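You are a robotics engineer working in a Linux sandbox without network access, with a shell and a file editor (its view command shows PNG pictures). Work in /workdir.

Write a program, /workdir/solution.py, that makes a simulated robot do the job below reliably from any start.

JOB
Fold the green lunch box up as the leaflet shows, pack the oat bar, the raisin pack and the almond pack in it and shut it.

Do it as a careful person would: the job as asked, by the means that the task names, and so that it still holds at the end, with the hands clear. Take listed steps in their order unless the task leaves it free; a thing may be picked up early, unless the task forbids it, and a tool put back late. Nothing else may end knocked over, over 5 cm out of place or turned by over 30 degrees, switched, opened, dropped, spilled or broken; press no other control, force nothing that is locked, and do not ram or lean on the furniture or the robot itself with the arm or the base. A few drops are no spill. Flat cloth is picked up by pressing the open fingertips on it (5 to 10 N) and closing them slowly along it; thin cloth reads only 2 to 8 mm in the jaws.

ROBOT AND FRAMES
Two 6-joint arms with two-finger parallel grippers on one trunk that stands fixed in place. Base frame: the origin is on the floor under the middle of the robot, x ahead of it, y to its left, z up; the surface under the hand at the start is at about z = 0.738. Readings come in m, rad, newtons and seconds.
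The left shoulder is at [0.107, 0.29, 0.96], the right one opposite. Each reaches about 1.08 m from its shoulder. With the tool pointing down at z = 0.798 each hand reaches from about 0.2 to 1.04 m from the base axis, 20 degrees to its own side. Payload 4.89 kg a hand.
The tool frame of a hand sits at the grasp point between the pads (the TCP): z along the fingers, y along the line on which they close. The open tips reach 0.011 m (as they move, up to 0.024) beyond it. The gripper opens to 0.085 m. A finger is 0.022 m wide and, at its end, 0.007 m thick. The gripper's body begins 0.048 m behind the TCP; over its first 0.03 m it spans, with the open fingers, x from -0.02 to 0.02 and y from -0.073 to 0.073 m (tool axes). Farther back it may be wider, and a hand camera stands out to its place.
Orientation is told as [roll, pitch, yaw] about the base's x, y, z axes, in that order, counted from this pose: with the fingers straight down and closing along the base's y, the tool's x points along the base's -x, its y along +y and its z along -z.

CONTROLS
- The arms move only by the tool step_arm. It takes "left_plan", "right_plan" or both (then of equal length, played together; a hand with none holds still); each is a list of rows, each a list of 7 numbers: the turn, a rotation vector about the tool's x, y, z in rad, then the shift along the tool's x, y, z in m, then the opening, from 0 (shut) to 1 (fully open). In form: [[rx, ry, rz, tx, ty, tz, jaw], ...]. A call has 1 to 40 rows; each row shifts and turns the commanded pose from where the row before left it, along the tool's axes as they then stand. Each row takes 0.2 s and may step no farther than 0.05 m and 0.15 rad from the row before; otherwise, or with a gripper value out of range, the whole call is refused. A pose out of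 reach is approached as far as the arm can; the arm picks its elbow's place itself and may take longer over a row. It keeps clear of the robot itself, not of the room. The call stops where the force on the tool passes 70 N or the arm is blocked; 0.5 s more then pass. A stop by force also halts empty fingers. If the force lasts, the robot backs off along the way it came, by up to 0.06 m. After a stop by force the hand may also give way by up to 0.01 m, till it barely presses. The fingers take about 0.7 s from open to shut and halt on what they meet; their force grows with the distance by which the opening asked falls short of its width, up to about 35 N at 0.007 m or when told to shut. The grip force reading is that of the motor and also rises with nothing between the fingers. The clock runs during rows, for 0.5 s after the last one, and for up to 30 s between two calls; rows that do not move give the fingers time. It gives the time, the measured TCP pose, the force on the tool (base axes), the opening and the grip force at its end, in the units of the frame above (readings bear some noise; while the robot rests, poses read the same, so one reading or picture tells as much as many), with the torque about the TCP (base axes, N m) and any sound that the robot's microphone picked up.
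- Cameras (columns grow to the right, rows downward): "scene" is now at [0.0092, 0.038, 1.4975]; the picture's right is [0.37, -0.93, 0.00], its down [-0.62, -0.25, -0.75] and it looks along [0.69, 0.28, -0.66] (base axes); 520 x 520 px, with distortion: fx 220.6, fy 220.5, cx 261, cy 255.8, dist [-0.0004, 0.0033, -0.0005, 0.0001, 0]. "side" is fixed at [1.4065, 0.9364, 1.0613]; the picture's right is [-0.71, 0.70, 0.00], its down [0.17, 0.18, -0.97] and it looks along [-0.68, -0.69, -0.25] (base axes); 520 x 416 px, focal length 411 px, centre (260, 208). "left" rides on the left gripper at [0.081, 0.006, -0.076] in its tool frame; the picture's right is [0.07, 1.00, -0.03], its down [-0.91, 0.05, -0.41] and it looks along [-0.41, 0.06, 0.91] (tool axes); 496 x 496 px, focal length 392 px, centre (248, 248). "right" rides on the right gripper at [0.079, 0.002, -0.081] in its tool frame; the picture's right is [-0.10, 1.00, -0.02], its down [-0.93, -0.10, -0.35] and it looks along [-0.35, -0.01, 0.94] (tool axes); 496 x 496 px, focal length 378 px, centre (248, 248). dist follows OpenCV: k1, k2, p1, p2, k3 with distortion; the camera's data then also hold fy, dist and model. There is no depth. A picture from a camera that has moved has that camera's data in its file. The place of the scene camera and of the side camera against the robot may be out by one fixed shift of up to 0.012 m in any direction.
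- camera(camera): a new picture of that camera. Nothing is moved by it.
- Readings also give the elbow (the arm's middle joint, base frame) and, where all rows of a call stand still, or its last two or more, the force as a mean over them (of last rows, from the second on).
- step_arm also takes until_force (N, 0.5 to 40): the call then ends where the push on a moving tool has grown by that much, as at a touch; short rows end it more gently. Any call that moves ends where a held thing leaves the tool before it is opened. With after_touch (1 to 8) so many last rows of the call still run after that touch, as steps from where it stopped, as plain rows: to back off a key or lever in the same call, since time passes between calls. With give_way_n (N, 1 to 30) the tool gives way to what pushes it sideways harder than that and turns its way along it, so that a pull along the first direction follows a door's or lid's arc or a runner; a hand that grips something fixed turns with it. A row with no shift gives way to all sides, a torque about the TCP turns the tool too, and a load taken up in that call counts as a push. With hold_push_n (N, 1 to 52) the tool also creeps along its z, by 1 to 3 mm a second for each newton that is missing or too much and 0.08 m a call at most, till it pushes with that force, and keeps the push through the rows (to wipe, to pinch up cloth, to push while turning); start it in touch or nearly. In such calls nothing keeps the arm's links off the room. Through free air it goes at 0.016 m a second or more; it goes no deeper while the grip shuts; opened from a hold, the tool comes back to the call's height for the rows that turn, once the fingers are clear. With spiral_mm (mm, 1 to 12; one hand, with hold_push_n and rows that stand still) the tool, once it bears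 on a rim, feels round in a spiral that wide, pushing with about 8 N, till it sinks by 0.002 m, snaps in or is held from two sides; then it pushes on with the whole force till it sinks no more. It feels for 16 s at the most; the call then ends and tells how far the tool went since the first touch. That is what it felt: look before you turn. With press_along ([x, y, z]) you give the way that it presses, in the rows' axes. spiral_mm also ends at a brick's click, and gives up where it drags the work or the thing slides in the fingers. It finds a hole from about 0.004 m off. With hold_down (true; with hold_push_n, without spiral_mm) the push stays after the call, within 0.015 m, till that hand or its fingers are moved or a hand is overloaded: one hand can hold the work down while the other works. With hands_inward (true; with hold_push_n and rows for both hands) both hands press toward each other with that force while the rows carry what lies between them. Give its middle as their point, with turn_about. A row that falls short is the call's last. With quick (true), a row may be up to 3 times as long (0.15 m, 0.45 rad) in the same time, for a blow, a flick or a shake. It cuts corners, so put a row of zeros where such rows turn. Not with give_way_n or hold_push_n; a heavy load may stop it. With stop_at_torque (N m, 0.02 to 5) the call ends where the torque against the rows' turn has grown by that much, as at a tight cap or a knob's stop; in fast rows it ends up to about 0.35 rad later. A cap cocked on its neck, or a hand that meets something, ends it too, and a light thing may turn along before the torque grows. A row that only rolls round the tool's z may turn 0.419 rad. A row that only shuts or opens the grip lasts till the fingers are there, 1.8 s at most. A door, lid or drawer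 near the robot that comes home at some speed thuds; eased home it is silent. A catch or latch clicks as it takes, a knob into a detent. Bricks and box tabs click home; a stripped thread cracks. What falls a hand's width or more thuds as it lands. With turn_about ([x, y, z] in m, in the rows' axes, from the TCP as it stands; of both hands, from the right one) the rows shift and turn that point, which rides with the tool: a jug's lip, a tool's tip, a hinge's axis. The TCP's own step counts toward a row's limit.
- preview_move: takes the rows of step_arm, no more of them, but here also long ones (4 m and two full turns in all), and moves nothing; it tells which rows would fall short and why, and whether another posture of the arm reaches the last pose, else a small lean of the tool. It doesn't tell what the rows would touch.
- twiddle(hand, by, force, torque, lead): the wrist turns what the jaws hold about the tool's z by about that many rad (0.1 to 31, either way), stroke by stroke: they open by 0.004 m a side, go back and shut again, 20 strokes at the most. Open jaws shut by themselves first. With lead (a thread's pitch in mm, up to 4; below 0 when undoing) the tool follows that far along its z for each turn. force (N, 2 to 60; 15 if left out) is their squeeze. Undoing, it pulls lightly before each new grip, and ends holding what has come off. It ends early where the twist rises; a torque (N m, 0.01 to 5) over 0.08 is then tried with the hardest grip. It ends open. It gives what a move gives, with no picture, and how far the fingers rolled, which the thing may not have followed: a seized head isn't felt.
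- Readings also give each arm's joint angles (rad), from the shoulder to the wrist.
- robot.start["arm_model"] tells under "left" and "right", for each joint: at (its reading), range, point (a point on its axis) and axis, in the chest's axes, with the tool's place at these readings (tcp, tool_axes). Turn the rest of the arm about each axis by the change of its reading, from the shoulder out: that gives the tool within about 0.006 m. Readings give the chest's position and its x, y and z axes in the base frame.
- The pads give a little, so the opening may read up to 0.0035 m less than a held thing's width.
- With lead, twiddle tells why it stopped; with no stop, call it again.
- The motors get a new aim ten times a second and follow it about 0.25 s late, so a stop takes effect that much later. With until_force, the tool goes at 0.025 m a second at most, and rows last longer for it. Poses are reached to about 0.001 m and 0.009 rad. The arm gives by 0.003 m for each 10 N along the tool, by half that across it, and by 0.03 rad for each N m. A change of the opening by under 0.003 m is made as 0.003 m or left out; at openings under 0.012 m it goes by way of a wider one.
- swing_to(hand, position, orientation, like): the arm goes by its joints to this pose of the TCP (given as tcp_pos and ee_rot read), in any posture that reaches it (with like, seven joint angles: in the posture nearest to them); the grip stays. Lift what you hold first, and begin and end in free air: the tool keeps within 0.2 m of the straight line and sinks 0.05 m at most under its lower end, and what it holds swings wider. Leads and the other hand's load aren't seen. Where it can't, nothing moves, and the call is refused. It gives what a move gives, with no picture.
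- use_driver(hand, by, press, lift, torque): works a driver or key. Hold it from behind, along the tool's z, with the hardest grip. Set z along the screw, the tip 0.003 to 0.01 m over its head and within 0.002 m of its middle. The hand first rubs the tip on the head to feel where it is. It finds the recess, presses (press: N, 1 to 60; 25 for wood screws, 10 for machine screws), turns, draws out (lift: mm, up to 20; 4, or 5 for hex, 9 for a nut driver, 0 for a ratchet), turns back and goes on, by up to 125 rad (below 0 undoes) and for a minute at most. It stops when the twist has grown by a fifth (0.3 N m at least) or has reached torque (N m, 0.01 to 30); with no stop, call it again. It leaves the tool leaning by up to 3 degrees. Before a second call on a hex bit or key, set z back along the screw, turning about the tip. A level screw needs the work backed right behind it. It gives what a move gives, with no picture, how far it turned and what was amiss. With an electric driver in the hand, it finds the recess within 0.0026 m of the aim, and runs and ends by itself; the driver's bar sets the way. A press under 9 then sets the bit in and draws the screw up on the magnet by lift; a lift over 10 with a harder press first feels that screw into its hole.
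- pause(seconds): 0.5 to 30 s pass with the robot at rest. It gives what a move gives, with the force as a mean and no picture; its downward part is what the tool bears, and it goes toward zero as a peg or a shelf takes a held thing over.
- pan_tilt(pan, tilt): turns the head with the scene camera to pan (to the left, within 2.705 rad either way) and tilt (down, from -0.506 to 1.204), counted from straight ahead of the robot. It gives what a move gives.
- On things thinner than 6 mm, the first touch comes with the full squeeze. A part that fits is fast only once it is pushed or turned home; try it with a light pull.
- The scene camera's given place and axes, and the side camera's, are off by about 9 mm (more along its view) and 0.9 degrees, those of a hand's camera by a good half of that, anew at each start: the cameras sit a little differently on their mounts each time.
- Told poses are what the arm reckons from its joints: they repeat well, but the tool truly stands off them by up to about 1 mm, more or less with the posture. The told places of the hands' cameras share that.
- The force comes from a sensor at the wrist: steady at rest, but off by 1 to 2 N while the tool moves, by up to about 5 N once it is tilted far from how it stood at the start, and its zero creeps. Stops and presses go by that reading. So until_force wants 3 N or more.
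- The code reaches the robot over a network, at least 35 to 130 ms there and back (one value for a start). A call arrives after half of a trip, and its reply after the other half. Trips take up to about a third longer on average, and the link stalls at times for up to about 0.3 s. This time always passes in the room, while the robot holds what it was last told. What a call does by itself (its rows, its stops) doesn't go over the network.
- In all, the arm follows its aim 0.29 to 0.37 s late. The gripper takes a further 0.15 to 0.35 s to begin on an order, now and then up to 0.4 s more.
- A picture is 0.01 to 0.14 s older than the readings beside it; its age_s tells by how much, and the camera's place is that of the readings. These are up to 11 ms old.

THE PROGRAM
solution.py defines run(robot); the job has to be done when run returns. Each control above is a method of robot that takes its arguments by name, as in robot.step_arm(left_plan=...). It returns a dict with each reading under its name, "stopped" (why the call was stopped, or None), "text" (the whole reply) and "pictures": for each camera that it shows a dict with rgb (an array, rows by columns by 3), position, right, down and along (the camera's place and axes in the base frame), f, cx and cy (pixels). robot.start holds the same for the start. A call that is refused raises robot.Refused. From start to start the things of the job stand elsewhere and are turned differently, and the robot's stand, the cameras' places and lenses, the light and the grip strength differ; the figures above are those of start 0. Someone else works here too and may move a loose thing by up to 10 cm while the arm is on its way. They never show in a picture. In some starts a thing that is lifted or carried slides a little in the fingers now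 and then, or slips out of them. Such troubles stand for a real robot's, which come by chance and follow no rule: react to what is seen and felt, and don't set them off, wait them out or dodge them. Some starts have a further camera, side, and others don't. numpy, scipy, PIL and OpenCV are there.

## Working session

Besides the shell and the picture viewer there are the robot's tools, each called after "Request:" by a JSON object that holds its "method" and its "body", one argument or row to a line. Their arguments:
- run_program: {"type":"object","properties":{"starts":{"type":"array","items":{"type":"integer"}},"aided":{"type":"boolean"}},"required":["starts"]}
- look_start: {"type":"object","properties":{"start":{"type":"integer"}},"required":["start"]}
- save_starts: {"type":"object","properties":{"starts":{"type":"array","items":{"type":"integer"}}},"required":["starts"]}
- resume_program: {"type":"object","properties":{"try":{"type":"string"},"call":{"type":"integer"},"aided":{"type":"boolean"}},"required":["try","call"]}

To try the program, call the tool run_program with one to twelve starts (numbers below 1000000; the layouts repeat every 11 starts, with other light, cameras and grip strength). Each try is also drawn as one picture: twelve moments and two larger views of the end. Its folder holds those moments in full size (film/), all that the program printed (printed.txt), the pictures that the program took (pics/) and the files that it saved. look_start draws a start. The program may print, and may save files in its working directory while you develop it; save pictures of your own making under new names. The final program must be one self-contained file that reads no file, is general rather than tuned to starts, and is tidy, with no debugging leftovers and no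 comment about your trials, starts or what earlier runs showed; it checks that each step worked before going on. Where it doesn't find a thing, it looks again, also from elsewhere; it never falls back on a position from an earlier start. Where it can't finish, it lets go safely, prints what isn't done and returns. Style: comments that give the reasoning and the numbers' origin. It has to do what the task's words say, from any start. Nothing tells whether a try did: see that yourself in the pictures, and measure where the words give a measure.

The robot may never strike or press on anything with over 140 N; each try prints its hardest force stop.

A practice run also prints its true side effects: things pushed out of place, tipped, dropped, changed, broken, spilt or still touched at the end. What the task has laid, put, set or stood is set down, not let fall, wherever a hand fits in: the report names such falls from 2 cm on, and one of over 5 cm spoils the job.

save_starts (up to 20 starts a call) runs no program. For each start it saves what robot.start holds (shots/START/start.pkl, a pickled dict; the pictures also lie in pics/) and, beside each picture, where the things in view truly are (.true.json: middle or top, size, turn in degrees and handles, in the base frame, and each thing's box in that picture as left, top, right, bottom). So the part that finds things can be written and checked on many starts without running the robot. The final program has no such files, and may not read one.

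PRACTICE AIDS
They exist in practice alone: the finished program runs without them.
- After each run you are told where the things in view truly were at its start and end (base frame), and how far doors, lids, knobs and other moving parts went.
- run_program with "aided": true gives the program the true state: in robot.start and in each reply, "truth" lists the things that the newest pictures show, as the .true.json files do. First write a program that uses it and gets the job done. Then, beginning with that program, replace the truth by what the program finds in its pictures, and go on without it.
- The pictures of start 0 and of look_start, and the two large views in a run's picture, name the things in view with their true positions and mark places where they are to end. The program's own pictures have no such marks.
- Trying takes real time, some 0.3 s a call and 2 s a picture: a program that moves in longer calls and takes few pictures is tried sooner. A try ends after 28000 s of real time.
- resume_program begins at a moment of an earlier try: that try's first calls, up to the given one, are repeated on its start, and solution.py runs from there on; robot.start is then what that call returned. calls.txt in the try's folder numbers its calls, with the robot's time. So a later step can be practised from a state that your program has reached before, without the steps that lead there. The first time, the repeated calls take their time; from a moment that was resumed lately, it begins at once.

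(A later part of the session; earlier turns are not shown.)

Request:
{"method": "run_program", "body": {
  "starts": [101,102,103,104,105,106,107,108,109,110,112,113],
  "aided": true
}}

```text
start 101: the program ran to its end; ended at 1626 s after 633 calls; force stops 0; side effects: none; picture: runs/055_start101/film.png
truly, at the start (base frame, m): green lunch box middle [0.748, -0.289, 0.735], turned 14.0 degrees; oat bar middle [0.508, -0.226, 0.741], turned 10.0 degrees; green lunch box inside top [0.747, -0.285, 0.736], turned 14.0 degrees; raisin pack middle [1.031, -0.336, 0.741], turned -141.0 degrees; almond pack middle [0.48, -0.329, 0.74], turned -47.0 degrees; green lunch box left lid wing middle [0.613, -0.155, 0.734], turned to 0.0 degrees (shut 90.0, open 0.0); green lunch box tuck flap middle [0.692, -0.058, 0.734], turned to 0.0 degrees (shut 90.0, open 0.0); green lunch box lid middle [0.71, -0.132, 0.734], turned to 0.0 degrees (shut 90.0, open 0.0); green lunch box left inner wall middle [0.573, -0.332, 0.735], turned to -0.0 degrees (shut 90.0, open 0.0); green lunch box left front ear middle [0.659, -0.393, 0.735], turned to 0.0 degrees (shut 90.0, open 0.0); green lunch box left back ear middle [0.621, -0.238, 0.734], turned to 0.0 degrees (shut 90.0, open 0.0); green lunch box left wall top middle [0.603, -0.324, 0.735], turned to -0.0 degrees (shut 90.0, open 0.0); green lunch box left outer wall middle [0.633, -0.317, 0.735], turned to 0.0 degrees (shut 90.0, open 0.0); green lunch box back wall middle [0.728, -0.21, 0.734], turned to -0.0 degrees (shut 90.0, open 0.0); green lunch box right lid wing middle [0.806, -0.108, 0.734], turned to 0.0 degrees (shut 90.0, open 0.0); green lunch box front wall middle [0.767, -0.368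, 0.734], turned to -0.0 degrees (shut 90.0, open 0.0)
truly, at the end (base frame, m): green lunch box middle [0.54, -0.207, 0.734], turned -72.0 degrees; oat bar middle [0.545, -0.211, 0.76], turned -42.0 degrees; green lunch box inside top [0.544, -0.206, 0.736], turned -72.0 degrees; raisin pack middle [0.553, -0.236, 0.744], turned -162.0 degrees; almond pack middle [0.536, -0.174, 0.743], turned 17.0 degrees; green lunch box right wall top middle [0.567, -0.29, 0.79], turned to 88.9 degrees (shut 90.0, open 0.0); green lunch box right front ear middle [0.538, -0.3, 0.761], turned to 89.5 degrees (shut 90.0, open 0.0); green lunch box right lid wing middle [0.564, -0.281, 0.768], turned to 95.0 degrees (shut 90.0, open 0.0); green lunch box right outer wall middle [0.568, -0.293, 0.762], turned to 89.5 degrees (shut 90.0, open 0.0); green lunch box right inner wall middle [0.566, -0.287, 0.763], turned to 90.4 degrees (shut 90.0, open 0.0); green lunch box lid middle [0.54, -0.207, 0.788], turned to 90.3 degrees (shut 90.0, open 0.0); green lunch box front wall middle [0.488, -0.224, 0.762], turned to 89.1 degrees (shut 90.0, open 0.0); green lunch box tuck flap middle [0.491, -0.223, 0.763], turned to 89.2 degrees (shut 90.0, open 0.0); green lunch box right back ear middle [0.595, -0.281, 0.76], turned to 89.5 degrees (shut 90.0, open 0.0); green lunch box left wall top middle [0.513, -0.123, 0.789], turned to 91.1 degrees (shut 90.0, open 0.0); green lunch box back wall middle [0.591, -0.19, 0.762], turned to 91.3 degrees (shut 90.0, open 0.0)
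truly, parts that move: green lunch box left lid wing turns from 90 (shut) to 0 (open) degrees: 0 at the start, 0 to 172 on the way, 94.8 at the end; green lunch box tuck flap turns from 90 (shut) to 0 (open) degrees: 0 at the start, 0 to 115.4 on the way, 89.2 at the end; green lunch box lid turns from 90 (shut) to 0 (open) degrees: 0 at the start, -13.1 to 90.3 on the way, 90.3 at the end; green lunch box left inner wall turns from 90 (shut) to 0 (open) degrees: -0 at the start, -0 to 109.3 on the way, 88.2 at the end; green lunch box left front ear turns from 90 (shut) to 0 (open) degrees: 0 at the start, -20.9 to 142.5 on the way, 89.5 at the end; green lunch box left back ear turns from 90 (shut) to 0 (open) degrees: 0 at the start, -22.2 to 140 on the way, 89.5 at the end; green lunch box left wall top turns from 90 (shut) to 0 (open) degrees: -0 at the start, -0 to 94 on the way, 91.1 at the end; green lunch box left outer wall turns from 90 (shut) to 0 (open) degrees: 0 at the start, 0 to 90.5 on the way, 89.5 at the end

start 102: the program ran to its end; ended at 1351 s after 522 calls; force stops 1, the hardest at 70 N; side effects: lb oats broken; picture: runs/055_start102/film.png
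truly, at the start (base frame, m): green lunch box middle [0.76, -0.322, 0.737], turned -3.0 degrees; oat bar middle [0.578, -0.046, 0.744], turned 111.0 degrees; green lunch box inside top [0.761, -0.318, 0.739], turned -3.0 degrees; raisin pack middle [0.494, -0.141, 0.744], turned -176.0 degrees; almond pack middle [1.115, -0.377, 0.744], turned 0.0 degrees; green lunch box left front ear middle [0.646, -0.397, 0.737], turned to 0.0 degrees (shut 90.0, open 0.0); green lunch box left inner wall middle [0.581, -0.313, 0.737], turned to -0.0 degrees (shut 90.0, open 0.0); green lunch box left wall top middle [0.611, -0.315, 0.737], turned to -0.0 degrees (shut 90.0, open 0.0); green lunch box left outer wall middle [0.642, -0.316, 0.737], turned to 0.0 degrees (shut 90.0, open 0.0); green lunch box front wall middle [0.757, -0.403, 0.737], turned to -0.0 degrees (shut 90.0, open 0.0); leaflet middle [0.868, 0.122, 0.868], turned 13.0 degrees; green lunch box left lid wing middle [0.669, -0.155, 0.737], turned to 0.0 degrees (shut 90.0, open 0.0); green lunch box tuck flap middle [0.772, -0.084, 0.737], turned to 0.0 degrees (shut 90.0, open 0.0); green lunch box left back ear middle [0.653, -0.236, 0.737], turned to 0.0 degrees (shut 90.0, open 0.0); green lunch box lid middle [0.768, -0.16, 0.737], turned to 0.0 degrees (shut 90.0, open 0.0); green lunch box right front ear middle [0.868, -0.407, 0.737], turned to 0.0 degrees (shut 90.0, open 0.0)
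truly, at the end (base frame, m): green lunch box middle [0.545, -0.214, 0.737], turned -62.0 degrees; oat bar middle [0.539, 0.09, 0.744], turned 25.0 degrees; green lunch box inside top [0.549, -0.212, 0.738], turned -62.0 degrees; raisin pack middle [0.331, 0.001, 0.744], turned -155.0 degrees; almond pack middle [1.115, -0.377, 0.744], turned 0.0 degrees; green lunch box right lid wing middle [0.614, -0.265, 0.846], turned to 95.1 degrees (shut 90.0, open 0.0); green lunch box tuck flap middle [0.589, -0.19, 0.919], turned to 23.5 degrees (shut 90.0, open 0.0); green lunch box right wall top middle [0.587, -0.291, 0.792], turned to 91.8 degrees (shut 90.0, open 0.0); green lunch box right front ear middle [0.56, -0.305, 0.763], turned to 89.5 degrees (shut 90.0, open 0.0); green lunch box right outer wall middle [0.588, -0.294, 0.765], turned to 89.5 degrees (shut 90.0, open 0.0); green lunch box right inner wall middle [0.585, -0.288, 0.765], turned to 87.5 degrees (shut 90.0, open 0.0)
truly, parts that move: green lunch box left front ear turns from 90 (shut) to 0 (open) degrees: 0 at the start, -14.8 to 151.6 on the way, 89.5 at the end; green lunch box left inner wall turns from 90 (shut) to 0 (open) degrees: -0 at the start, -0 to 109.7 on the way, 88.2 at the end; green lunch box left wall top turns from 90 (shut) to 0 (open) degrees: -0 at the start, -0 to 95 on the way, 91 at the end; green lunch box left outer wall turns from 90 (shut) to 0 (open) degrees: 0 at the start, 0 to 90.5 on the way, 89.5 at the end; green lunch box front wall turns from 90 (shut) to 0 (open) degrees: -0 at the start, -0 to 141.8 on the way, 90 at the end; green lunch box left lid wing turns from 90 (shut) to 0 (open) degrees: 0 at the start, -0.2 to 171.3 on the way, 94.3 at the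 end; green lunch box tuck flap turns from 90 (shut) to 0 (open) degrees: 0 at the start, 0 to 33.9 on the way, 23.5 at the end; green lunch box left back ear turns from 90 (shut) to 0 (open) degrees: 0 at the start, -22 to 142.3 on the way, 89.5 at the end

start 103: the program ran to its end; ended at 1591 s after 611 calls; force stops 0; side effects: none; picture: runs/055_start103/film.png
truly, at the start (base frame, m): green lunch box middle [0.739, 0.381, 0.739], turned -141.0 degrees; oat bar middle [0.623, 0.13, 0.745], turned -39.0 degrees; green lunch box inside top [0.741, 0.378, 0.74], turned -141.0 degrees; raisin pack middle [1.096, 0.502, 0.746], turned 5.0 degrees; almond pack middle [0.843, 0.581, 0.745], turned 169.0 degrees; green lunch box right inner wall middle [0.6, 0.267, 0.739], turned to -0.0 degrees (shut 90.0, open 0.0); green lunch box right lid wing middle [0.765, 0.192, 0.739], turned to 0.0 degrees (shut 90.0, open 0.0); green lunch box right front ear middle [0.602, 0.373, 0.739], turned to 0.0 degrees (shut 90.0, open 0.0); green lunch box right back ear middle [0.704, 0.249, 0.739], turned to -0.0 degrees (shut 90.0, open 0.0); green lunch box right wall top middle [0.623, 0.287, 0.739], turned to -0.0 degrees (shut 90.0, open 0.0); green lunch box front wall middle [0.687, 0.444, 0.739], turned to -0.0 degrees (shut 90.0, open 0.0); green lunch box right outer wall middle [0.647, 0.306, 0.739], turned to 0.0 degrees (shut 90.0, open 0.0); gas cartridge middle [0.879, -0.204, 0.788], turned -83.0 degrees
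truly, at the end (base frame, m): green lunch box middle [0.515, 0.049, 0.739], turned -120.0 degrees; oat bar middle [0.525, 0.056, 0.765], turned 30.0 degrees; green lunch box inside top [0.518, 0.047, 0.74], turned -120.0 degrees; raisin pack middle [0.501, 0.018, 0.749], turned -30.0 degrees; almond pack middle [0.535, 0.074, 0.748], turned 150.0 degrees; green lunch box left wall top middle [0.559, 0.125, 0.794], turned to 87.9 degrees (shut 90.0, open 0.0); green lunch box left front ear middle [0.532, 0.14, 0.765], turned to 89.5 degrees (shut 90.0, open 0.0); green lunch box left lid wing middle [0.553, 0.117, 0.773], turned to 95.1 degrees (shut 90.0, open 0.0); green lunch box left outer wall middle [0.56, 0.128, 0.766], turned to 89.5 degrees (shut 90.0, open 0.0); green lunch box left inner wall middle [0.557, 0.122, 0.767], turned to 91.3 degrees (shut 90.0, open 0.0); green lunch box tuck flap middle [0.47, 0.075, 0.768], turned to 90.1 degrees (shut 90.0, open 0.0); green lunch box front wall middle [0.468, 0.076, 0.766], turned to 89.1 degrees (shut 90.0, open 0.0); green lunch box lid middle [0.515, 0.049, 0.793], turned to 89.5 degrees (shut 90.0, open 0.0)
truly, parts that move: green lunch box right inner wall turns from 90 (shut) to 0 (open) degrees: -0 at the start, -0 to 109.9 on the way, 87.9 at the end; green lunch box right lid wing turns from 90 (shut) to 0 (open) degrees: 0 at the start, 0 to 171.8 on the way, 94.7 at the end; green lunch box right front ear turns from 90 (shut) to 0 (open) degrees: 0 at the start, -10.2 to 141.1 on the way, 89.5 at the end; green lunch box right back ear turns from 90 (shut) to 0 (open) degrees: -0 at the start, -23.9 to 141.4 on the way, 89.5 at the end; green lunch box right wall top turns from 90 (shut)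 to 0 (open) degrees: -0 at the start, -0 to 98.9 on the way, 91.4 at the end; green lunch box front wall turns from 90 (shut) to 0 (open) degrees: -0 at the start, -0 to 139.7 on the way, 89.1 at the end; green lunch box right outer wall turns from 90 (shut) to 0 (open) degrees: 0 at the start, 0 to 90.5 on the way, 89.5 at the end; green lunch box back wall turns from 90 (shut) to 0 (open) degrees: -0 at the start, -0 to 146.3 on the way, 91.3 at the end

start 104: the program ran to its end; ended at 1685 s after 646 calls; force stops 0; side effects: none; picture: runs/055_start104/film.png
truly, at the start (base frame, m): green lunch box middle [0.795, 0.272, 0.738], turned -157.0 degrees; oat bar middle [1.002, 0.504, 0.745], turned 103.0 degrees; green lunch box inside top [0.796, 0.268, 0.74], turned -157.0 degrees; raisin pack middle [1.08, 0.343, 0.745], turned 20.0 degrees; almond pack middle [0.543, 0.075, 0.745], turned 142.0 degrees; green lunch box right inner wall middle [0.629, 0.203, 0.738], turned to -0.0 degrees (shut 90.0, open 0.0); green lunch box right front ear middle [0.661, 0.303, 0.738], turned to 0.0 degrees (shut 90.0, open 0.0); green lunch box right lid wing middle [0.765, 0.084, 0.738], turned to 0.0 degrees (shut 90.0, open 0.0); green lunch box right back ear middle [0.723, 0.155, 0.738], turned to -0.0 degrees (shut 90.0, open 0.0); green lunch box right wall top middle [0.657, 0.215, 0.738], turned to -0.0 degrees (shut 90.0, open 0.0); green lunch box right outer wall middle [0.685, 0.226, 0.738], turned to 0.0 degrees (shut 90.0, open 0.0); green lunch box front wall middle [0.764, 0.347, 0.738], turned to -0.0 degrees (shut 90.0, open 0.0); green lunch box lid middle [0.857, 0.123, 0.738], turned to 0.0 degrees (shut 90.0, open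 0.0); green lunch box back wall middle [0.826, 0.196, 0.738], turned to -0.0 degrees (shut 90.0, open 0.0); green lunch box tuck flap middle [0.886, 0.052, 0.738], turned to 0.0 degrees (shut 90.0, open 0.0); green lunch box left front ear middle [0.867, 0.388, 0.738], turned to 0.0 degrees (shut 90.0, open 0.0)
truly, at the end (base frame, m): green lunch box middle [0.575, 0.006, 0.738], turned -115.0 degrees; oat bar middle [0.573, -0.001, 0.764], turned 95.0 degrees; green lunch box inside top [0.579, 0.004, 0.739], turned -115.0 degrees; raisin pack middle [0.564, -0.023, 0.748], turned -24.0 degrees; almond pack middle [0.592, 0.031, 0.748], turned 156.0 degrees; green lunch box right wall top middle [0.539, -0.074, 0.793], turned to 91.0 degrees (shut 90.0, open 0.0)
truly, parts that move: green lunch box right inner wall turns from 90 (shut) to 0 (open) degrees: -0 at the start, -0 to 109.5 on the way, 88.3 at the end; green lunch box right front ear turns from 90 (shut) to 0 (open) degrees: 0 at the start, -13.6 to 153.2 on the way, 89.5 at the end; green lunch box right lid wing turns from 90 (shut) to 0 (open) degrees: 0 at the start, 0 to 172 on the way, 95.1 at the end; green lunch box right back ear turns from 90 (shut) to 0 (open) degrees: -0 at the start, -24.7 to 139.8 on the way, 89.5 at the end; green lunch box right wall top turns from 90 (shut) to 0 (open) degrees: -0 at the start, -0 to 98.4 on the way, 91 at the end; green lunch box right outer wall turns from 90 (shut) to 0 (open) degrees: 0 at the start, 0 to 90.5 on the way, 89.5 at the end; green lunch box front wall turns from 90 (shut) to 0 (open) degrees: -0 at the start, -0 to 141.3 on the way, 89.2 at the end; green lunch box lid turns from 90 (shut) to 0 (open) degrees: 0 at the start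, -12.6 to 91 on the way, 91 at the end

start 105: the program ran to its end; ended at 1509 s after 566 calls; force stops 0; side effects: none; picture: runs/055_start105/film.png
truly, at the start (base frame, m): green lunch box middle [0.747, 0.312, 0.736], turned -113.0 degrees; oat bar middle [0.682, 0.021, 0.742], turned 63.0 degrees; green lunch box inside top [0.751, 0.311, 0.738], turned -113.0 degrees; raisin pack middle [1.116, 0.354, 0.742], turned -32.0 degrees; almond pack middle [0.919, 0.584, 0.743], turned -125.0 degrees; green lunch box right inner wall middle [0.678, 0.147, 0.736], turned to -0.0 degrees (shut 90.0, open 0.0); green lunch box front wall middle [0.672, 0.344, 0.736], turned to -0.0 degrees (shut 90.0, open 0.0); green lunch box left front ear middle [0.716, 0.446, 0.736], turned to 0.0 degrees (shut 90.0, open 0.0); green lunch box right wall top middle [0.689, 0.175, 0.736], turned to -0.0 degrees (shut 90.0, open 0.0); green lunch box right front ear middle [0.63, 0.241, 0.736], turned to 0.0 degrees (shut 90.0, open 0.0); green lunch box right outer wall middle [0.701, 0.203, 0.736], turned to 0.0 degrees (shut 90.0, open 0.0); green lunch box left outer wall middle [0.793, 0.422, 0.736], turned to 0.0 degrees (shut 90.0, open 0.0); green lunch box right back ear middle [0.778, 0.179, 0.736], turned to -0.0 degrees (shut 90.0, open 0.0); green lunch box left wall top middle [0.805, 0.45, 0.736], turned to -0.0 degrees (shut 90.0, open 0.0); green lunch box left inner wall middle [0.817, 0.478, 0.736], turned to -0.0 degrees (shut 90.0, open 0.0); green lunch box right lid wing middle [0.858, 0.158, 0.736], turned to 0.0 degrees (shut 90.0, open 0.0)
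truly, at the end (base frame, m): green lunch box middle [0.557, 0.003, 0.736], turned -113.0 degrees; oat bar middle [0.875, -0.196, 0.743], turned -20.0 degrees; green lunch box inside top [0.56, 0.001, 0.738], turned -113.0 degrees; raisin pack middle [1.202, 0.338, 0.742], turned -34.0 degrees; almond pack middle [0.575, 0.031, 0.746], turned 157.0 degrees; green lunch box right lid wing middle [0.571, -0.087, 0.848], turned to 95.2 degrees (shut 90.0, open 0.0); green lunch box right wall top middle [0.523, -0.078, 0.791], turned to 91.2 degrees (shut 90.0, open 0.0); green lunch box tuck flap middle [0.615, -0.022, 0.911], turned to 55.5 degrees (shut 90.0, open 0.0); green lunch box right outer wall middle [0.521, -0.081, 0.764], turned to 89.5 degrees (shut 90.0, open 0.0); green lunch box left lid wing middle [0.631, 0.056, 0.848], turned to 95.3 degrees (shut 90.0, open 0.0); green lunch box right back ear middle [0.551, -0.09, 0.763], turned to 89.5 degrees (shut 90.0, open 0.0); green lunch box left wall top middle [0.591, 0.084, 0.791], turned to 89.6 degrees (shut 90.0, open 0.0); green lunch box right inner wall middle [0.524, -0.074, 0.764], turned to 88.0 degrees (shut 90.0, open 0.0); green lunch box right front ear middle [0.495, -0.066, 0.762], turned to 89.5 degrees (shut 90.0, open 0.0)
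truly, parts that move: green lunch box right inner wall turns from 90 (shut) to 0 (open) degrees: -0 at the start, -0 to 109.4 on the way, 88 at the end; green lunch box front wall turns from 90 (shut) to 0 (open) degrees: -0 at the start, -0 to 140.5 on the way, 90.1 at the end; green lunch box left front ear turns from 90 (shut) to 0 (open) degrees: 0 at the start, -12 to 145.1 on the way, 89.5 at the end; green lunch box right wall top turns from 90 (shut) to 0 (open) degrees: -0 at the start, -0 to 98.3 on the way, 91.2 at the end; green lunch box right front ear turns from 90 (shut) to 0 (open) degrees: 0 at the start, -12 to 141.1 on the way, 89.5 at the end; green lunch box right outer wall turns from 90 (shut) to 0 (open) degrees: 0 at the start, 0 to 90.5 on the way, 89.5 at the end; green lunch box left outer wall turns from 90 (shut) to 0 (open) degrees: 0 at the start, 0 to 90.4 on the way, 89.5 at the end; green lunch box right back ear turns from 90 (shut) to 0 (open) degrees: -0 at the start, -21.9 to 139.5 on the way, 89.5 at the end

start 106: the program ran to its end; ended at 1552 s after 587 calls; force stops 0; side effects: none; picture: runs/055_start106/film.png
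truly, at the start (base frame, m): green lunch box middle [0.779, 0.308, 0.749], turned -112.0 degrees; oat bar middle [1.02, 0.473, 0.756], turned 14.0 degrees; green lunch box inside top [0.783, 0.306, 0.75], turned -112.0 degrees; raisin pack middle [0.679, -0.115, 0.754], turned -180.0 degrees; almond pack middle [1.061, 0.389, 0.755], turned -12.0 degrees; green lunch box right inner wall middle [0.712, 0.141, 0.749], turned to -0.0 degrees (shut 90.0, open 0.0); green lunch box right wall top middle [0.723, 0.169, 0.749], turned to -0.0 degrees (shut 90.0, open 0.0); green lunch box right outer wall middle [0.735, 0.198, 0.749], turned to 0.0 degrees (shut 90.0, open 0.0); green lunch box right back ear middle [0.812, 0.175, 0.749], turned to -0.0 degrees (shut 90.0, open 0.0); green lunch box right front ear middle [0.663, 0.235, 0.748], turned to 0.0 degrees (shut 90.0, open 0.0); green lunch box right lid wing middle [0.893, 0.155, 0.748], turned to 0.0 degrees (shut 90.0, open 0.0); green lunch box front wall middle [0.704, 0.338, 0.748], turned to -0.0 degrees (shut 90.0, open 0.0); green lunch box left front ear middle [0.746, 0.44, 0.748], turned to 0.0 degrees (shut 90.0, open 0.0)
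truly, at the end (base frame, m): green lunch box middle [0.574, -0.046, 0.748], turned -106.0 degrees; oat bar middle [0.576, -0.052, 0.775], turned -76.0 degrees; green lunch box inside top [0.578, -0.047, 0.75], turned -106.0 degrees; raisin pack middle [0.569, -0.076, 0.757], turned 164.0 degrees; almond pack middle [0.585, -0.012, 0.758], turned -16.0 degrees; green lunch box right wall top middle [0.55, -0.13, 0.804], turned to 88.5 degrees (shut 90.0, open 0.0); green lunch box right front ear middle [0.52, -0.122, 0.775], turned to 89.5 degrees (shut 90.0, open 0.0); green lunch box right outer wall middle [0.549, -0.133, 0.776], turned to 89.5 degrees (shut 90.0, open 0.0); green lunch box right lid wing middle [0.553, -0.121, 0.782], turned to 95.1 degrees (shut 90.0, open 0.0); green lunch box right inner wall middle [0.551, -0.126, 0.777], turned to 90.7 degrees (shut 90.0, open 0.0); green lunch box right back ear middle [0.579, -0.138, 0.774], turned to 89.5 degrees (shut 90.0, open 0.0)
truly, parts that move: green lunch box right inner wall turns from 90 (shut) to 0 (open) degrees: -0 at the start, -0 to 109.8 on the way, 90.7 at the end; green lunch box right wall top turns from 90 (shut) to 0 (open) degrees: -0 at the start, -0 to 99 on the way, 88.5 at the end; green lunch box right outer wall turns from 90 (shut) to 0 (open) degrees: 0 at the start, 0 to 90.5 on the way, 89.5 at the end; green lunch box right back ear turns from 90 (shut) to 0 (open) degrees: -0 at the start, -24.2 to 140.7 on the way, 89.5 at the end; green lunch box right front ear turns from 90 (shut) to 0 (open) degrees: 0 at the start, -12.4 to 142.5 on the way, 89.5 at the end; green lunch box right lid wing turns from 90 (shut) to 0 (open) degrees: 0 at the start, 0 to 172 on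 the way, 95.1 at the end; green lunch box front wall turns from 90 (shut) to 0 (open) degrees: -0 at the start, -0 to 140.7 on the way, 89.2 at the end; green lunch box left front ear turns from 90 (shut) to 0 (open) degrees: 0 at the start, -12.4 to 149.9 on the way, 89.5 at the end

start 107: the program ran to its end; ended at 1556 s after 609 calls; force stops 0; side effects: none; picture: runs/055_start107/film.png
truly, at the start (base frame, m): green lunch box middle [0.769, 0.359, 0.732], turned -143.0 degrees; oat bar middle [0.643, 0.081, 0.738], turned 9.0 degrees; green lunch box inside top [0.771, 0.356, 0.734], turned -143.0 degrees; raisin pack middle [1.047, 0.438, 0.738], turned -19.0 degrees; almond pack middle [0.865, 0.653, 0.738], turned -110.0 degrees; bagged loaf middle [0.736, -0.21, 0.894], turned -115.0 degrees; green lunch box right front ear middle [0.632, 0.358, 0.732], turned to 0.0 degrees (shut 90.0, open 0.0); green lunch box right inner wall middle [0.624, 0.252, 0.732], turned to -0.0 degrees (shut 90.0, open 0.0); green lunch box right wall top middle [0.649, 0.27, 0.732], turned to -0.0 degrees (shut 90.0, open 0.0); green lunch box front wall middle [0.72, 0.425, 0.732], turned to -0.0 degrees (shut 90.0, open 0.0); green lunch box right outer wall middle [0.673, 0.289, 0.732], turned to 0.0 degrees (shut 90.0, open 0.0); green lunch box right lid wing middle [0.785, 0.17, 0.732], turned to 0.0 degrees (shut 90.0, open 0.0); green lunch box right back ear middle [0.727, 0.229, 0.732], turned to -0.0 degrees (shut 90.0, open 0.0); green lunch box left front ear middle [0.81, 0.49, 0.732], turned to 0.0 degrees (shut 90.0, open 0.0); green lunch box tuck flap middle [0.91, 0.168, 0.732], turned to 0.0 degrees (shut 90.0, open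 0.0); green lunch box lid middle [0.865, 0.23, 0.732], turned to 0.0 degrees (shut 90.0, open 0.0)
truly, at the end (base frame, m): green lunch box middle [0.554, 0.15, 0.732], turned -113.0 degrees; oat bar middle [0.561, 0.161, 0.757], turned 37.0 degrees; green lunch box inside top [0.557, 0.148, 0.734], turned -113.0 degrees; raisin pack middle [0.545, 0.117, 0.741], turned -22.0 degrees; almond pack middle [0.57, 0.178, 0.741], turned 157.0 degrees; green lunch box left wall top middle [0.587, 0.231, 0.787], turned to 88.5 degrees (shut 90.0, open 0.0); green lunch box left front ear middle [0.559, 0.242, 0.759], turned to 89.5 degrees (shut 90.0, open 0.0); green lunch box front wall middle [0.503, 0.171, 0.759], turned to 89.2 degrees (shut 90.0, open 0.0); green lunch box left lid wing middle [0.584, 0.221, 0.765], turned to 94.5 degrees (shut 90.0, open 0.0); green lunch box tuck flap middle [0.506, 0.169, 0.759], turned to 88.4 degrees (shut 90.0, open 0.0); green lunch box lid middle [0.554, 0.15, 0.785], turned to 91.2 degrees (shut 90.0, open 0.0); green lunch box left outer wall middle [0.588, 0.234, 0.76], turned to 89.5 degrees (shut 90.0, open 0.0); green lunch box left inner wall middle [0.586, 0.227, 0.76], turned to 90.7 degrees (shut 90.0, open 0.0); bagged loaf middle [0.736, -0.21, 0.894], turned -115.0 degrees; green lunch box left back ear middle [0.615, 0.219, 0.758], turned to 89.5 degrees (shut 90.0, open 0.0); green lunch box right wall top middle [0.52, 0.069, 0.787], turned to 91.2 degrees (shut 90.0, open 0.0)
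truly, parts that move: green lunch box right front ear turns from 90 (shut) to 0 (open) degrees: 0 at the start, -13.4 to 143.1 on the way, 89.5 at the end; green lunch box right inner wall turns from 90 (shut) to 0 (open) degrees: -0 at the start, -0 to 109.7 on the way, 88.1 at the end; green lunch box right wall top turns from 90 (shut) to 0 (open) degrees: -0 at the start, -0 to 94 on the way, 91.2 at the end; green lunch box front wall turns from 90 (shut) to 0 (open) degrees: -0 at the start, -0 to 141.1 on the way, 89.2 at the end; green lunch box right outer wall turns from 90 (shut) to 0 (open) degrees: 0 at the start, 0 to 90.5 on the way, 89.5 at the end; green lunch box right lid wing turns from 90 (shut) to 0 (open) degrees: 0 at the start, 0 to 172 on the way, 95 at the end; green lunch box right back ear turns from 90 (shut) to 0 (open) degrees: -0 at the start, -24 to 140.4 on the way, 89.5 at the end; green lunch box left front ear turns from 90 (shut) to 0 (open) degrees: 0 at the start, -13.4 to 152.3 on the way, 89.5 at the end

start 108: the program ran to its end; ended at 1572 s after 593 calls; force stops 0; side effects: none; picture: runs/055_start108/film.png
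truly, at the start (base frame, m): green lunch box middle [0.783, 0.165, 0.736], turned -157.0 degrees; oat bar middle [1.022, 0.145, 0.743], turned 20.0 degrees; green lunch box inside top [0.784, 0.162, 0.738], turned -157.0 degrees; raisin pack middle [0.553, 0.0, 0.742], turned 170.0 degrees; almond pack middle [1.034, 0.311, 0.743], turned -87.0 degrees; green lunch box right inner wall middle [0.617, 0.096, 0.736], turned to -0.0 degrees (shut 90.0, open 0.0); green lunch box right back ear middle [0.711, 0.049, 0.736], turned to -0.0 degrees (shut 90.0, open 0.0); green lunch box right wall top middle [0.645, 0.108, 0.736], turned to -0.0 degrees (shut 90.0, open 0.0); green lunch box right lid wing middle [0.753, -0.023, 0.736], turned to 0.0 degrees (shut 90.0, open 0.0); green lunch box right outer wall middle [0.674, 0.12, 0.736], turned to 0.0 degrees (shut 90.0, open 0.0); green lunch box right front ear middle [0.65, 0.197, 0.736], turned to 0.0 degrees (shut 90.0, open 0.0); green lunch box front wall middle [0.752, 0.24, 0.736], turned to -0.0 degrees (shut 90.0, open 0.0); green lunch box lid middle [0.845, 0.016, 0.736], turned to 0.0 degrees (shut 90.0, open 0.0); green lunch box back wall middle [0.814, 0.09, 0.736], turned to -0.0 degrees (shut 90.0, open 0.0)
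truly, at the end (base frame, m): green lunch box middle [0.553, -0.051, 0.736], turned -114.0 degrees; oat bar middle [0.552, -0.054, 0.762], turned -84.0 degrees; green lunch box inside top [0.556, -0.053, 0.738], turned -114.0 degrees; raisin pack middle [0.545, -0.084, 0.745], turned 155.0 degrees; almond pack middle [0.569, -0.023, 0.746], turned -25.0 degrees; green lunch box right wall top middle [0.518, -0.132, 0.791], turned to 91.1 degrees (shut 90.0, open 0.0); green lunch box right outer wall middle [0.516, -0.135, 0.764], turned to 89.5 degrees (shut 90.0, open 0.0); green lunch box right lid wing middle [0.521, -0.124, 0.769], turned to 90.5 degrees (shut 90.0, open 0.0); green lunch box right front ear middle [0.489, -0.119, 0.763], turned to 89.5 degrees (shut 90.0, open 0.0); green lunch box right inner wall middle [0.519, -0.128, 0.764], turned to 88.2 degrees (shut 90.0, open 0.0); green lunch box right back ear middle [0.545, -0.143, 0.762], turned to 89.5 degrees (shut 90.0, open 0.0)
truly, parts that move: green lunch box right inner wall turns from 90 (shut) to 0 (open) degrees: -0 at the start, -0 to 109 on the way, 88.2 at the end; green lunch box right back ear turns from 90 (shut) to 0 (open) degrees: -0 at the start, -26.2 to 139.5 on the way, 89.5 at the end; green lunch box right wall top turns from 90 (shut) to 0 (open) degrees: -0 at the start, -0 to 98.3 on the way, 91.1 at the end; green lunch box right lid wing turns from 90 (shut) to 0 (open) degrees: 0 at the start, 0 to 164.6 on the way, 90.5 at the end; green lunch box right outer wall turns from 90 (shut) to 0 (open) degrees: 0 at the start, 0 to 90.5 on the way, 89.5 at the end; green lunch box right front ear turns from 90 (shut) to 0 (open) degrees: 0 at the start, -14.1 to 140.5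 on the way, 89.5 at the end; green lunch box front wall turns from 90 (shut) to 0 (open) degrees: -0 at the start, -0 to 141.5 on the way, 89.1 at the end; green lunch box lid turns from 90 (shut) to 0 (open) degrees: 0 at the start, -12.1 to 90.9 on the way, 90.9 at the end

start 109: the program ran to its end; ended at 1490 s after 581 calls; force stops 0; side effects: none; picture: runs/055_start109/film.png
truly, at the start (base frame, m): green lunch box middle [0.734, 0.398, 0.741], turned -106.0 degrees; oat bar middle [0.905, 0.584, 0.747], turned 79.0 degrees; green lunch box inside top [0.738, 0.397, 0.742], turned -106.0 degrees; raisin pack middle [1.114, 0.498, 0.747], turned 68.0 degrees; almond pack middle [0.585, 0.069, 0.747], turned -93.0 degrees; green lunch box right inner wall middle [0.685, 0.225, 0.741], turned to -0.0 degrees (shut 90.0, open 0.0); green lunch box right wall top middle [0.693, 0.254, 0.741], turned to -0.0 degrees (shut 90.0, open 0.0); green lunch box left front ear middle [0.688, 0.526, 0.74], turned to 0.0 degrees (shut 90.0, open 0.0); green lunch box right outer wall middle [0.702, 0.284, 0.741], turned to 0.0 degrees (shut 90.0, open 0.0); green lunch box right front ear middle [0.627, 0.313, 0.741], turned to 0.0 degrees (shut 90.0, open 0.0); green lunch box front wall middle [0.656, 0.42, 0.74], turned to -0.0 degrees (shut 90.0, open 0.0); green lunch box right back ear middle [0.781, 0.269, 0.741], turned to -0.0 degrees (shut 90.0, open 0.0); green lunch box left outer wall middle [0.767, 0.512, 0.741], turned to 0.0 degrees (shut 90.0, open 0.0); green lunch box left wall top middle [0.775, 0.541, 0.741], turned to -0.0 degrees (shut 90.0, open 0.0); green lunch box left inner wall middle [0.783, 0.571, 0.741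], turned to -0.0 degrees (shut 90.0, open 0.0)
truly, at the end (base frame, m): green lunch box middle [0.534, 0.005, 0.74], turned -76.0 degrees; oat bar middle [0.539, -0.003, 0.765], turned 134.0 degrees; green lunch box inside top [0.538, 0.006, 0.742], turned -76.0 degrees; raisin pack middle [0.545, -0.027, 0.75], turned 15.0 degrees; almond pack middle [0.528, 0.037, 0.75], turned -166.0 degrees; green lunch box left wall top middle [0.512, 0.09, 0.795], turned to 91.2 degrees (shut 90.0, open 0.0); green lunch box right wall top middle [0.555, -0.08, 0.796], turned to 89.7 degrees (shut 90.0, open 0.0); green lunch box left outer wall middle [0.512, 0.093, 0.768], turned to 89.5 degrees (shut 90.0, open 0.0); green lunch box left front ear middle [0.483, 0.082, 0.767], turned to 89.5 degrees (shut 90.0, open 0.0); green lunch box left lid wing middle [0.515, 0.081, 0.773], turned to 93.6 degrees (shut 90.0, open 0.0); green lunch box left inner wall middle [0.513, 0.086, 0.768], turned to 88.0 degrees (shut 90.0, open 0.0); green lunch box right front ear middle [0.525, -0.088, 0.767], turned to 89.5 degrees (shut 90.0, open 0.0); green lunch box left back ear middle [0.541, 0.097, 0.766], turned to 89.5 degrees (shut 90.0, open 0.0)
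truly, parts that move: green lunch box right inner wall turns from 90 (shut) to 0 (open) degrees: -0 at the start, -0 to 109.3 on the way, 89.6 at the end; green lunch box right wall top turns from 90 (shut) to 0 (open) degrees: -0 at the start, -0 to 98.3 on the way, 89.7 at the end; green lunch box left front ear turns from 90 (shut) to 0 (open) degrees: 0 at the start, -12.4 to 140.4 on the way, 89.5 at the end; green lunch box right outer wall turns from 90 (shut) to 0 (open) degrees: 0 at the start, 0 to 90.4 on the way, 89.5 at the end; green lunch box right front ear turns from 90 (shut) to 0 (open) degrees: 0 at the start, -12.4 to 142.5 on the way, 89.5 at the end; green lunch box front wall turns from 90 (shut) to 0 (open) degrees: -0 at the start, -0 to 140.7 on the way, 89.2 at the end; green lunch box right back ear turns from 90 (shut) to 0 (open) degrees: -0 at the start, -24.3 to 141.2 on the way, 89.5 at the end; green lunch box left outer wall turns from 90 (shut) to 0 (open) degrees: 0 at the start, 0 to 90.4 on the way, 89.5 at the end

start 110: the program ran to its end; ended at 1641 s after 621 calls; force stops 0; side effects: none; picture: runs/055_start110/film.png
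truly, at the start (base frame, m): green lunch box middle [0.788, 0.311, 0.739], turned -148.0 degrees; oat bar middle [1.1, 0.37, 0.746], turned -80.0 degrees; green lunch box inside top [0.79, 0.307, 0.741], turned -148.0 degrees; raisin pack middle [0.569, 0.049, 0.745], turned 63.0 degrees; almond pack middle [0.989, 0.563, 0.745], turned -96.0 degrees; green lunch box right inner wall middle [0.636, 0.216, 0.739], turned to -0.0 degrees (shut 90.0, open 0.0); green lunch box right lid wing middle [0.79, 0.12, 0.739], turned to 0.0 degrees (shut 90.0, open 0.0); green lunch box right back ear middle [0.737, 0.184, 0.739], turned to -0.0 degrees (shut 90.0, open 0.0); green lunch box right wall top middle [0.662, 0.232, 0.739], turned to -0.0 degrees (shut 90.0, open 0.0); green lunch box right front ear middle [0.652, 0.32, 0.739], turned to 0.0 degrees (shut 90.0, open 0.0); green lunch box right outer wall middle [0.688, 0.248, 0.739], turned to 0.0 degrees (shut 90.0, open 0.0); green lunch box front wall middle [0.745, 0.38, 0.739], turned to -0.0 degrees (shut 90.0, open 0.0); green lunch box lid middle [0.874, 0.174, 0.739], turned to 0.0 degrees (shut 90.0, open 0.0)
truly, at the end (base frame, m): green lunch box middle [0.533, -0.017, 0.739], turned -102.0 degrees; oat bar middle [0.535, -0.023, 0.764], turned -71.0 degrees; green lunch box inside top [0.537, -0.018, 0.741], turned -102.0 degrees; raisin pack middle [0.529, -0.047, 0.748], turned -11.0 degrees; almond pack middle [0.547, 0.014, 0.748], turned -11.0 degrees; green lunch box right wall top middle [0.515, -0.103, 0.794], turned to 88.9 degrees (shut 90.0, open 0.0); green lunch box right outer wall middle [0.515, -0.107, 0.767], turned to 89.5 degrees (shut 90.0, open 0.0); green lunch box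 right front ear middle [0.485, -0.097, 0.766], turned to 89.5 degrees (shut 90.0, open 0.0); green lunch box right inner wall middle [0.516, -0.1, 0.767], turned to 90.3 degrees (shut 90.0, open 0.0); green lunch box right lid wing middle [0.518, -0.093, 0.772], turned to 95.2 degrees (shut 90.0, open 0.0); green lunch box right back ear middle [0.545, -0.109, 0.765], turned to 89.5 degrees (shut 90.0, open 0.0); green lunch box left wall top middle [0.551, 0.069, 0.794], turned to 92.3 degrees (shut 90.0, open 0.0); green lunch box left front ear middle [0.52, 0.075, 0.766], turned to 89.5 degrees (shut 90.0, open 0.0)
truly, parts that move: green lunch box right inner wall turns from 90 (shut) to 0 (open) degrees: -0 at the start, -0 to 109 on the way, 90.3 at the end; green lunch box right lid wing turns from 90 (shut) to 0 (open) degrees: 0 at the start, 0 to 172 on the way, 95.2 at the end; green lunch box right back ear turns from 90 (shut) to 0 (open) degrees: -0 at the start, -24.7 to 140.6 on the way, 89.5 at the end; green lunch box right wall top turns from 90 (shut) to 0 (open) degrees: -0 at the start, -0 to 98.6 on the way, 88.9 at the end; green lunch box right front ear turns from 90 (shut) to 0 (open) degrees: 0 at the start, -17.8 to 141.4 on the way, 89.5 at the end; green lunch box right outer wall turns from 90 (shut) to 0 (open) degrees: 0 at the start, 0 to 90.5 on the way, 89.5 at the end; green lunch box front wall turns from 90 (shut) to 0 (open) degrees: -0 at the start, -0 to 142.6 on the way, 89.1 at the end; green lunch box lid turns from 90 (shut) to 0 (open) degrees: 0 at the start, -12.3 to 91.1 on the way, 91.1 at the end

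start 112: the program ran to its end; ended at 1494 s after 588 calls; force stops 0; side effects: none; picture: runs/055_start112/film.png
truly, at the start (base frame, m): green lunch box middle [0.748, -0.289, 0.735], turned 14.0 degrees; oat bar middle [0.508, -0.226, 0.741], turned 10.0 degrees; green lunch box inside top [0.747, -0.285, 0.736], turned 14.0 degrees; raisin pack middle [1.031, -0.336, 0.741], turned -141.0 degrees; almond pack middle [0.48, -0.329, 0.74], turned -47.0 degrees; green lunch box tuck flap middle [0.692, -0.058, 0.734], turned to 0.0 degrees (shut 90.0, open 0.0); green lunch box left lid wing middle [0.613, -0.155, 0.734], turned to 0.0 degrees (shut 90.0, open 0.0); green lunch box left inner wall middle [0.573, -0.332, 0.735], turned to -0.0 degrees (shut 90.0, open 0.0); green lunch box lid middle [0.71, -0.132, 0.734], turned to 0.0 degrees (shut 90.0, open 0.0); green lunch box left front ear middle [0.659, -0.393, 0.735], turned to 0.0 degrees (shut 90.0, open 0.0); green lunch box left wall top middle [0.603, -0.324, 0.735], turned to -0.0 degrees (shut 90.0, open 0.0); green lunch box left outer wall middle [0.633, -0.317, 0.735], turned to 0.0 degrees (shut 90.0, open 0.0); green lunch box left back ear middle [0.621, -0.237, 0.734], turned to 0.0 degrees (shut 90.0, open 0.0); green lunch box right lid wing middle [0.806, -0.108, 0.734], turned to 0.0 degrees (shut 90.0, open 0.0); green lunch box back wall middle [0.728, -0.21, 0.734], turned to -0.0 degrees (shut 90.0, open 0.0); green lunch box front wall middle [0.767, -0.368, 0.734], turned to -0.0 degrees (shut 90.0, open 0.0)
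truly, at the end (base frame, m): green lunch box middle [0.534, -0.184, 0.734], turned -64.0 degrees; oat bar middle [0.33, -0.21, 0.741], turned 20.0 degrees; green lunch box inside top [0.538, -0.183, 0.736], turned -64.0 degrees; raisin pack middle [1.031, -0.336, 0.741], turned -141.0 degrees; almond pack middle [0.387, -0.315, 0.74], turned 26.0 degrees; green lunch box tuck flap middle [0.591, -0.157, 0.909], turned to 55.9 degrees (shut 90.0, open 0.0); green lunch box right lid wing middle [0.612, -0.234, 0.846], turned to 92.4 degrees (shut 90.0, open 0.0); green lunch box right wall top middle [0.573, -0.263, 0.789], turned to 90.6 degrees (shut 90.0, open 0.0); green lunch box lid middle [0.594, -0.155, 0.841], turned to -12.6 degrees (shut 90.0, open 0.0); green lunch box right front ear middle [0.546, -0.276, 0.761], turned to 89.5 degrees (shut 90.0, open 0.0); green lunch box front wall middle [0.486, -0.208, 0.762], turned to 90.1 degrees (shut 90.0, open 0.0); green lunch box right outer wall middle [0.574, -0.266, 0.762], turned to 89.5 degrees (shut 90.0, open 0.0); green lunch box right inner wall middle [0.571, -0.26, 0.762], turned to 88.7 degrees (shut 90.0, open 0.0); green lunch box left lid wing middle [0.542, -0.093, 0.846], turned to 91.6 degrees (shut 90.0, open 0.0); green lunch box right back ear middle [0.6, -0.25, 0.761], turned to 89.5 degrees (shut 90.0, open 0.0); green lunch box left wall top middle [0.496, -0.106, 0.789], turned to 91.0 degrees (shut 90.0, open 0.0)
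truly, parts that move: green lunch box tuck flap turns from 90 (shut) to 0 (open) degrees: 0 at the start, 0 to 116.5 on the way, 55.9 at the end; green lunch box left lid wing turns from 90 (shut) to 0 (open) degrees: 0 at the start, 0 to 166.4 on the way, 91.6 at the end; green lunch box left inner wall turns from 90 (shut) to 0 (open) degrees: -0 at the start, -0 to 109.3 on the way, 88.2 at the end; green lunch box lid turns from 90 (shut) to 0 (open) degrees: 0 at the start, -12.8 to 12.5 on the way, -12.6 at the end; green lunch box left front ear turns from 90 (shut) to 0 (open) degrees: 0 at the start, -13.2 to 142.3 on the way, 89.5 at the end; green lunch box left wall top turns from 90 (shut) to 0 (open) degrees: -0 at the start, -0 to 93.9 on the way, 91 at the end; green lunch box left outer wall turns from 90 (shut) to 0 (open) degrees: 0 at the start, 0 to 90.5 on the way, 89.5 at the end; green lunch box left back ear turns from 90 (shut) to 0 (open) degrees: 0 at the start, -23.1 to 140.6 on the way, 89.5 at the end

start 113: the program ran to its end; ended at 1298 s after 509 calls; force stops 0; side effects: none; picture: runs/055_start113/film.png
truly, at the start (base frame, m): green lunch box middle [0.76, -0.322, 0.737], turned -3.0 degrees; oat bar middle [0.578, -0.046, 0.744], turned 111.0 degrees; green lunch box inside top [0.761, -0.318, 0.739], turned -3.0 degrees; raisin pack middle [0.494, -0.141, 0.744], turned -176.0 degrees; almond pack middle [1.115, -0.377, 0.744], turned 0.0 degrees; green lunch box left front ear middle [0.646, -0.397, 0.737], turned to 0.0 degrees (shut 90.0, open 0.0); green lunch box left inner wall middle [0.581, -0.313, 0.737], turned to -0.0 degrees (shut 90.0, open 0.0); green lunch box left wall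 top middle [0.611, -0.315, 0.737], turned to -0.0 degrees (shut 90.0, open 0.0); green lunch box left lid wing middle [0.669, -0.155, 0.737], turned to 0.0 degrees (shut 90.0, open 0.0); green lunch box left outer wall middle [0.642, -0.316, 0.737], turned to 0.0 degrees (shut 90.0, open 0.0); green lunch box front wall middle [0.757, -0.403, 0.737], turned to -0.0 degrees (shut 90.0, open 0.0); green lunch box tuck flap middle [0.772, -0.084, 0.737], turned to 0.0 degrees (shut 90.0, open 0.0); green lunch box left back ear middle [0.653, -0.236, 0.737], turned to 0.0 degrees (shut 90.0, open 0.0); green lunch box lid middle [0.768, -0.16, 0.737], turned to 0.0 degrees (shut 90.0, open 0.0); leaflet middle [0.868, 0.122, 0.868], turned 13.0 degrees; green lunch box back wall middle [0.764, -0.24, 0.737], turned to -0.0 degrees (shut 90.0, open 0.0)
truly, at the end (base frame, m): green lunch box middle [0.544, -0.211, 0.737], turned -61.0 degrees; oat bar middle [0.542, 0.09, 0.744], turned 25.0 degrees; green lunch box inside top [0.548, -0.209, 0.738], turned -61.0 degrees; raisin pack middle [0.329, 0.0, 0.744], turned -155.0 degrees; almond pack middle [1.115, -0.377, 0.744], turned 0.0 degrees; green lunch box right lid wing middle [0.613, -0.261, 0.846], turned to 94.9 degrees (shut 90.0, open 0.0); green lunch box tuck flap middle [0.587, -0.187, 0.919], turned to 26.0 degrees (shut 90.0, open 0.0); green lunch box right wall top middle [0.586, -0.287, 0.792], turned to 93.5 degrees (shut 90.0, open 0.0); green lunch box right front ear middle [0.56, -0.302, 0.763], turned to 89.5 degrees (shut 90.0, open 0.0); green lunch box right outer wall middle [0.588, -0.29, 0.765], turned to 89.5 degrees (shut 90.0, open 0.0); green lunch box right inner wall middle [0.584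, -0.284, 0.765], turned to 85.8 degrees (shut 90.0, open 0.0)
truly, parts that move: green lunch box left front ear turns from 90 (shut) to 0 (open) degrees: 0 at the start, -13.1 to 142.5 on the way, 89.5 at the end; green lunch box left inner wall turns from 90 (shut) to 0 (open) degrees: -0 at the start, -0 to 110 on the way, 88.5 at the end; green lunch box left wall top turns from 90 (shut) to 0 (open) degrees: -0 at the start, -0 to 93.7 on the way, 90.7 at the end; green lunch box left lid wing turns from 90 (shut) to 0 (open) degrees: 0 at the start, -1.5 to 170.3 on the way, 93.6 at the end; green lunch box left outer wall turns from 90 (shut) to 0 (open) degrees: 0 at the start, 0 to 90.5 on the way, 89.5 at the end; green lunch box front wall turns from 90 (shut) to 0 (open) degrees: -0 at the start, -0 to 141 on the way, 90.4 at the end; green lunch box tuck flap turns from 90 (shut) to 0 (open) degrees: 0 at the start, 0 to 34.7 on the way, 26 at the end; green lunch box left back ear turns from 90 (shut) to 0 (open) degrees: 0 at the start, -21.8 to 140.8 on the way, 89.5 at the end
```

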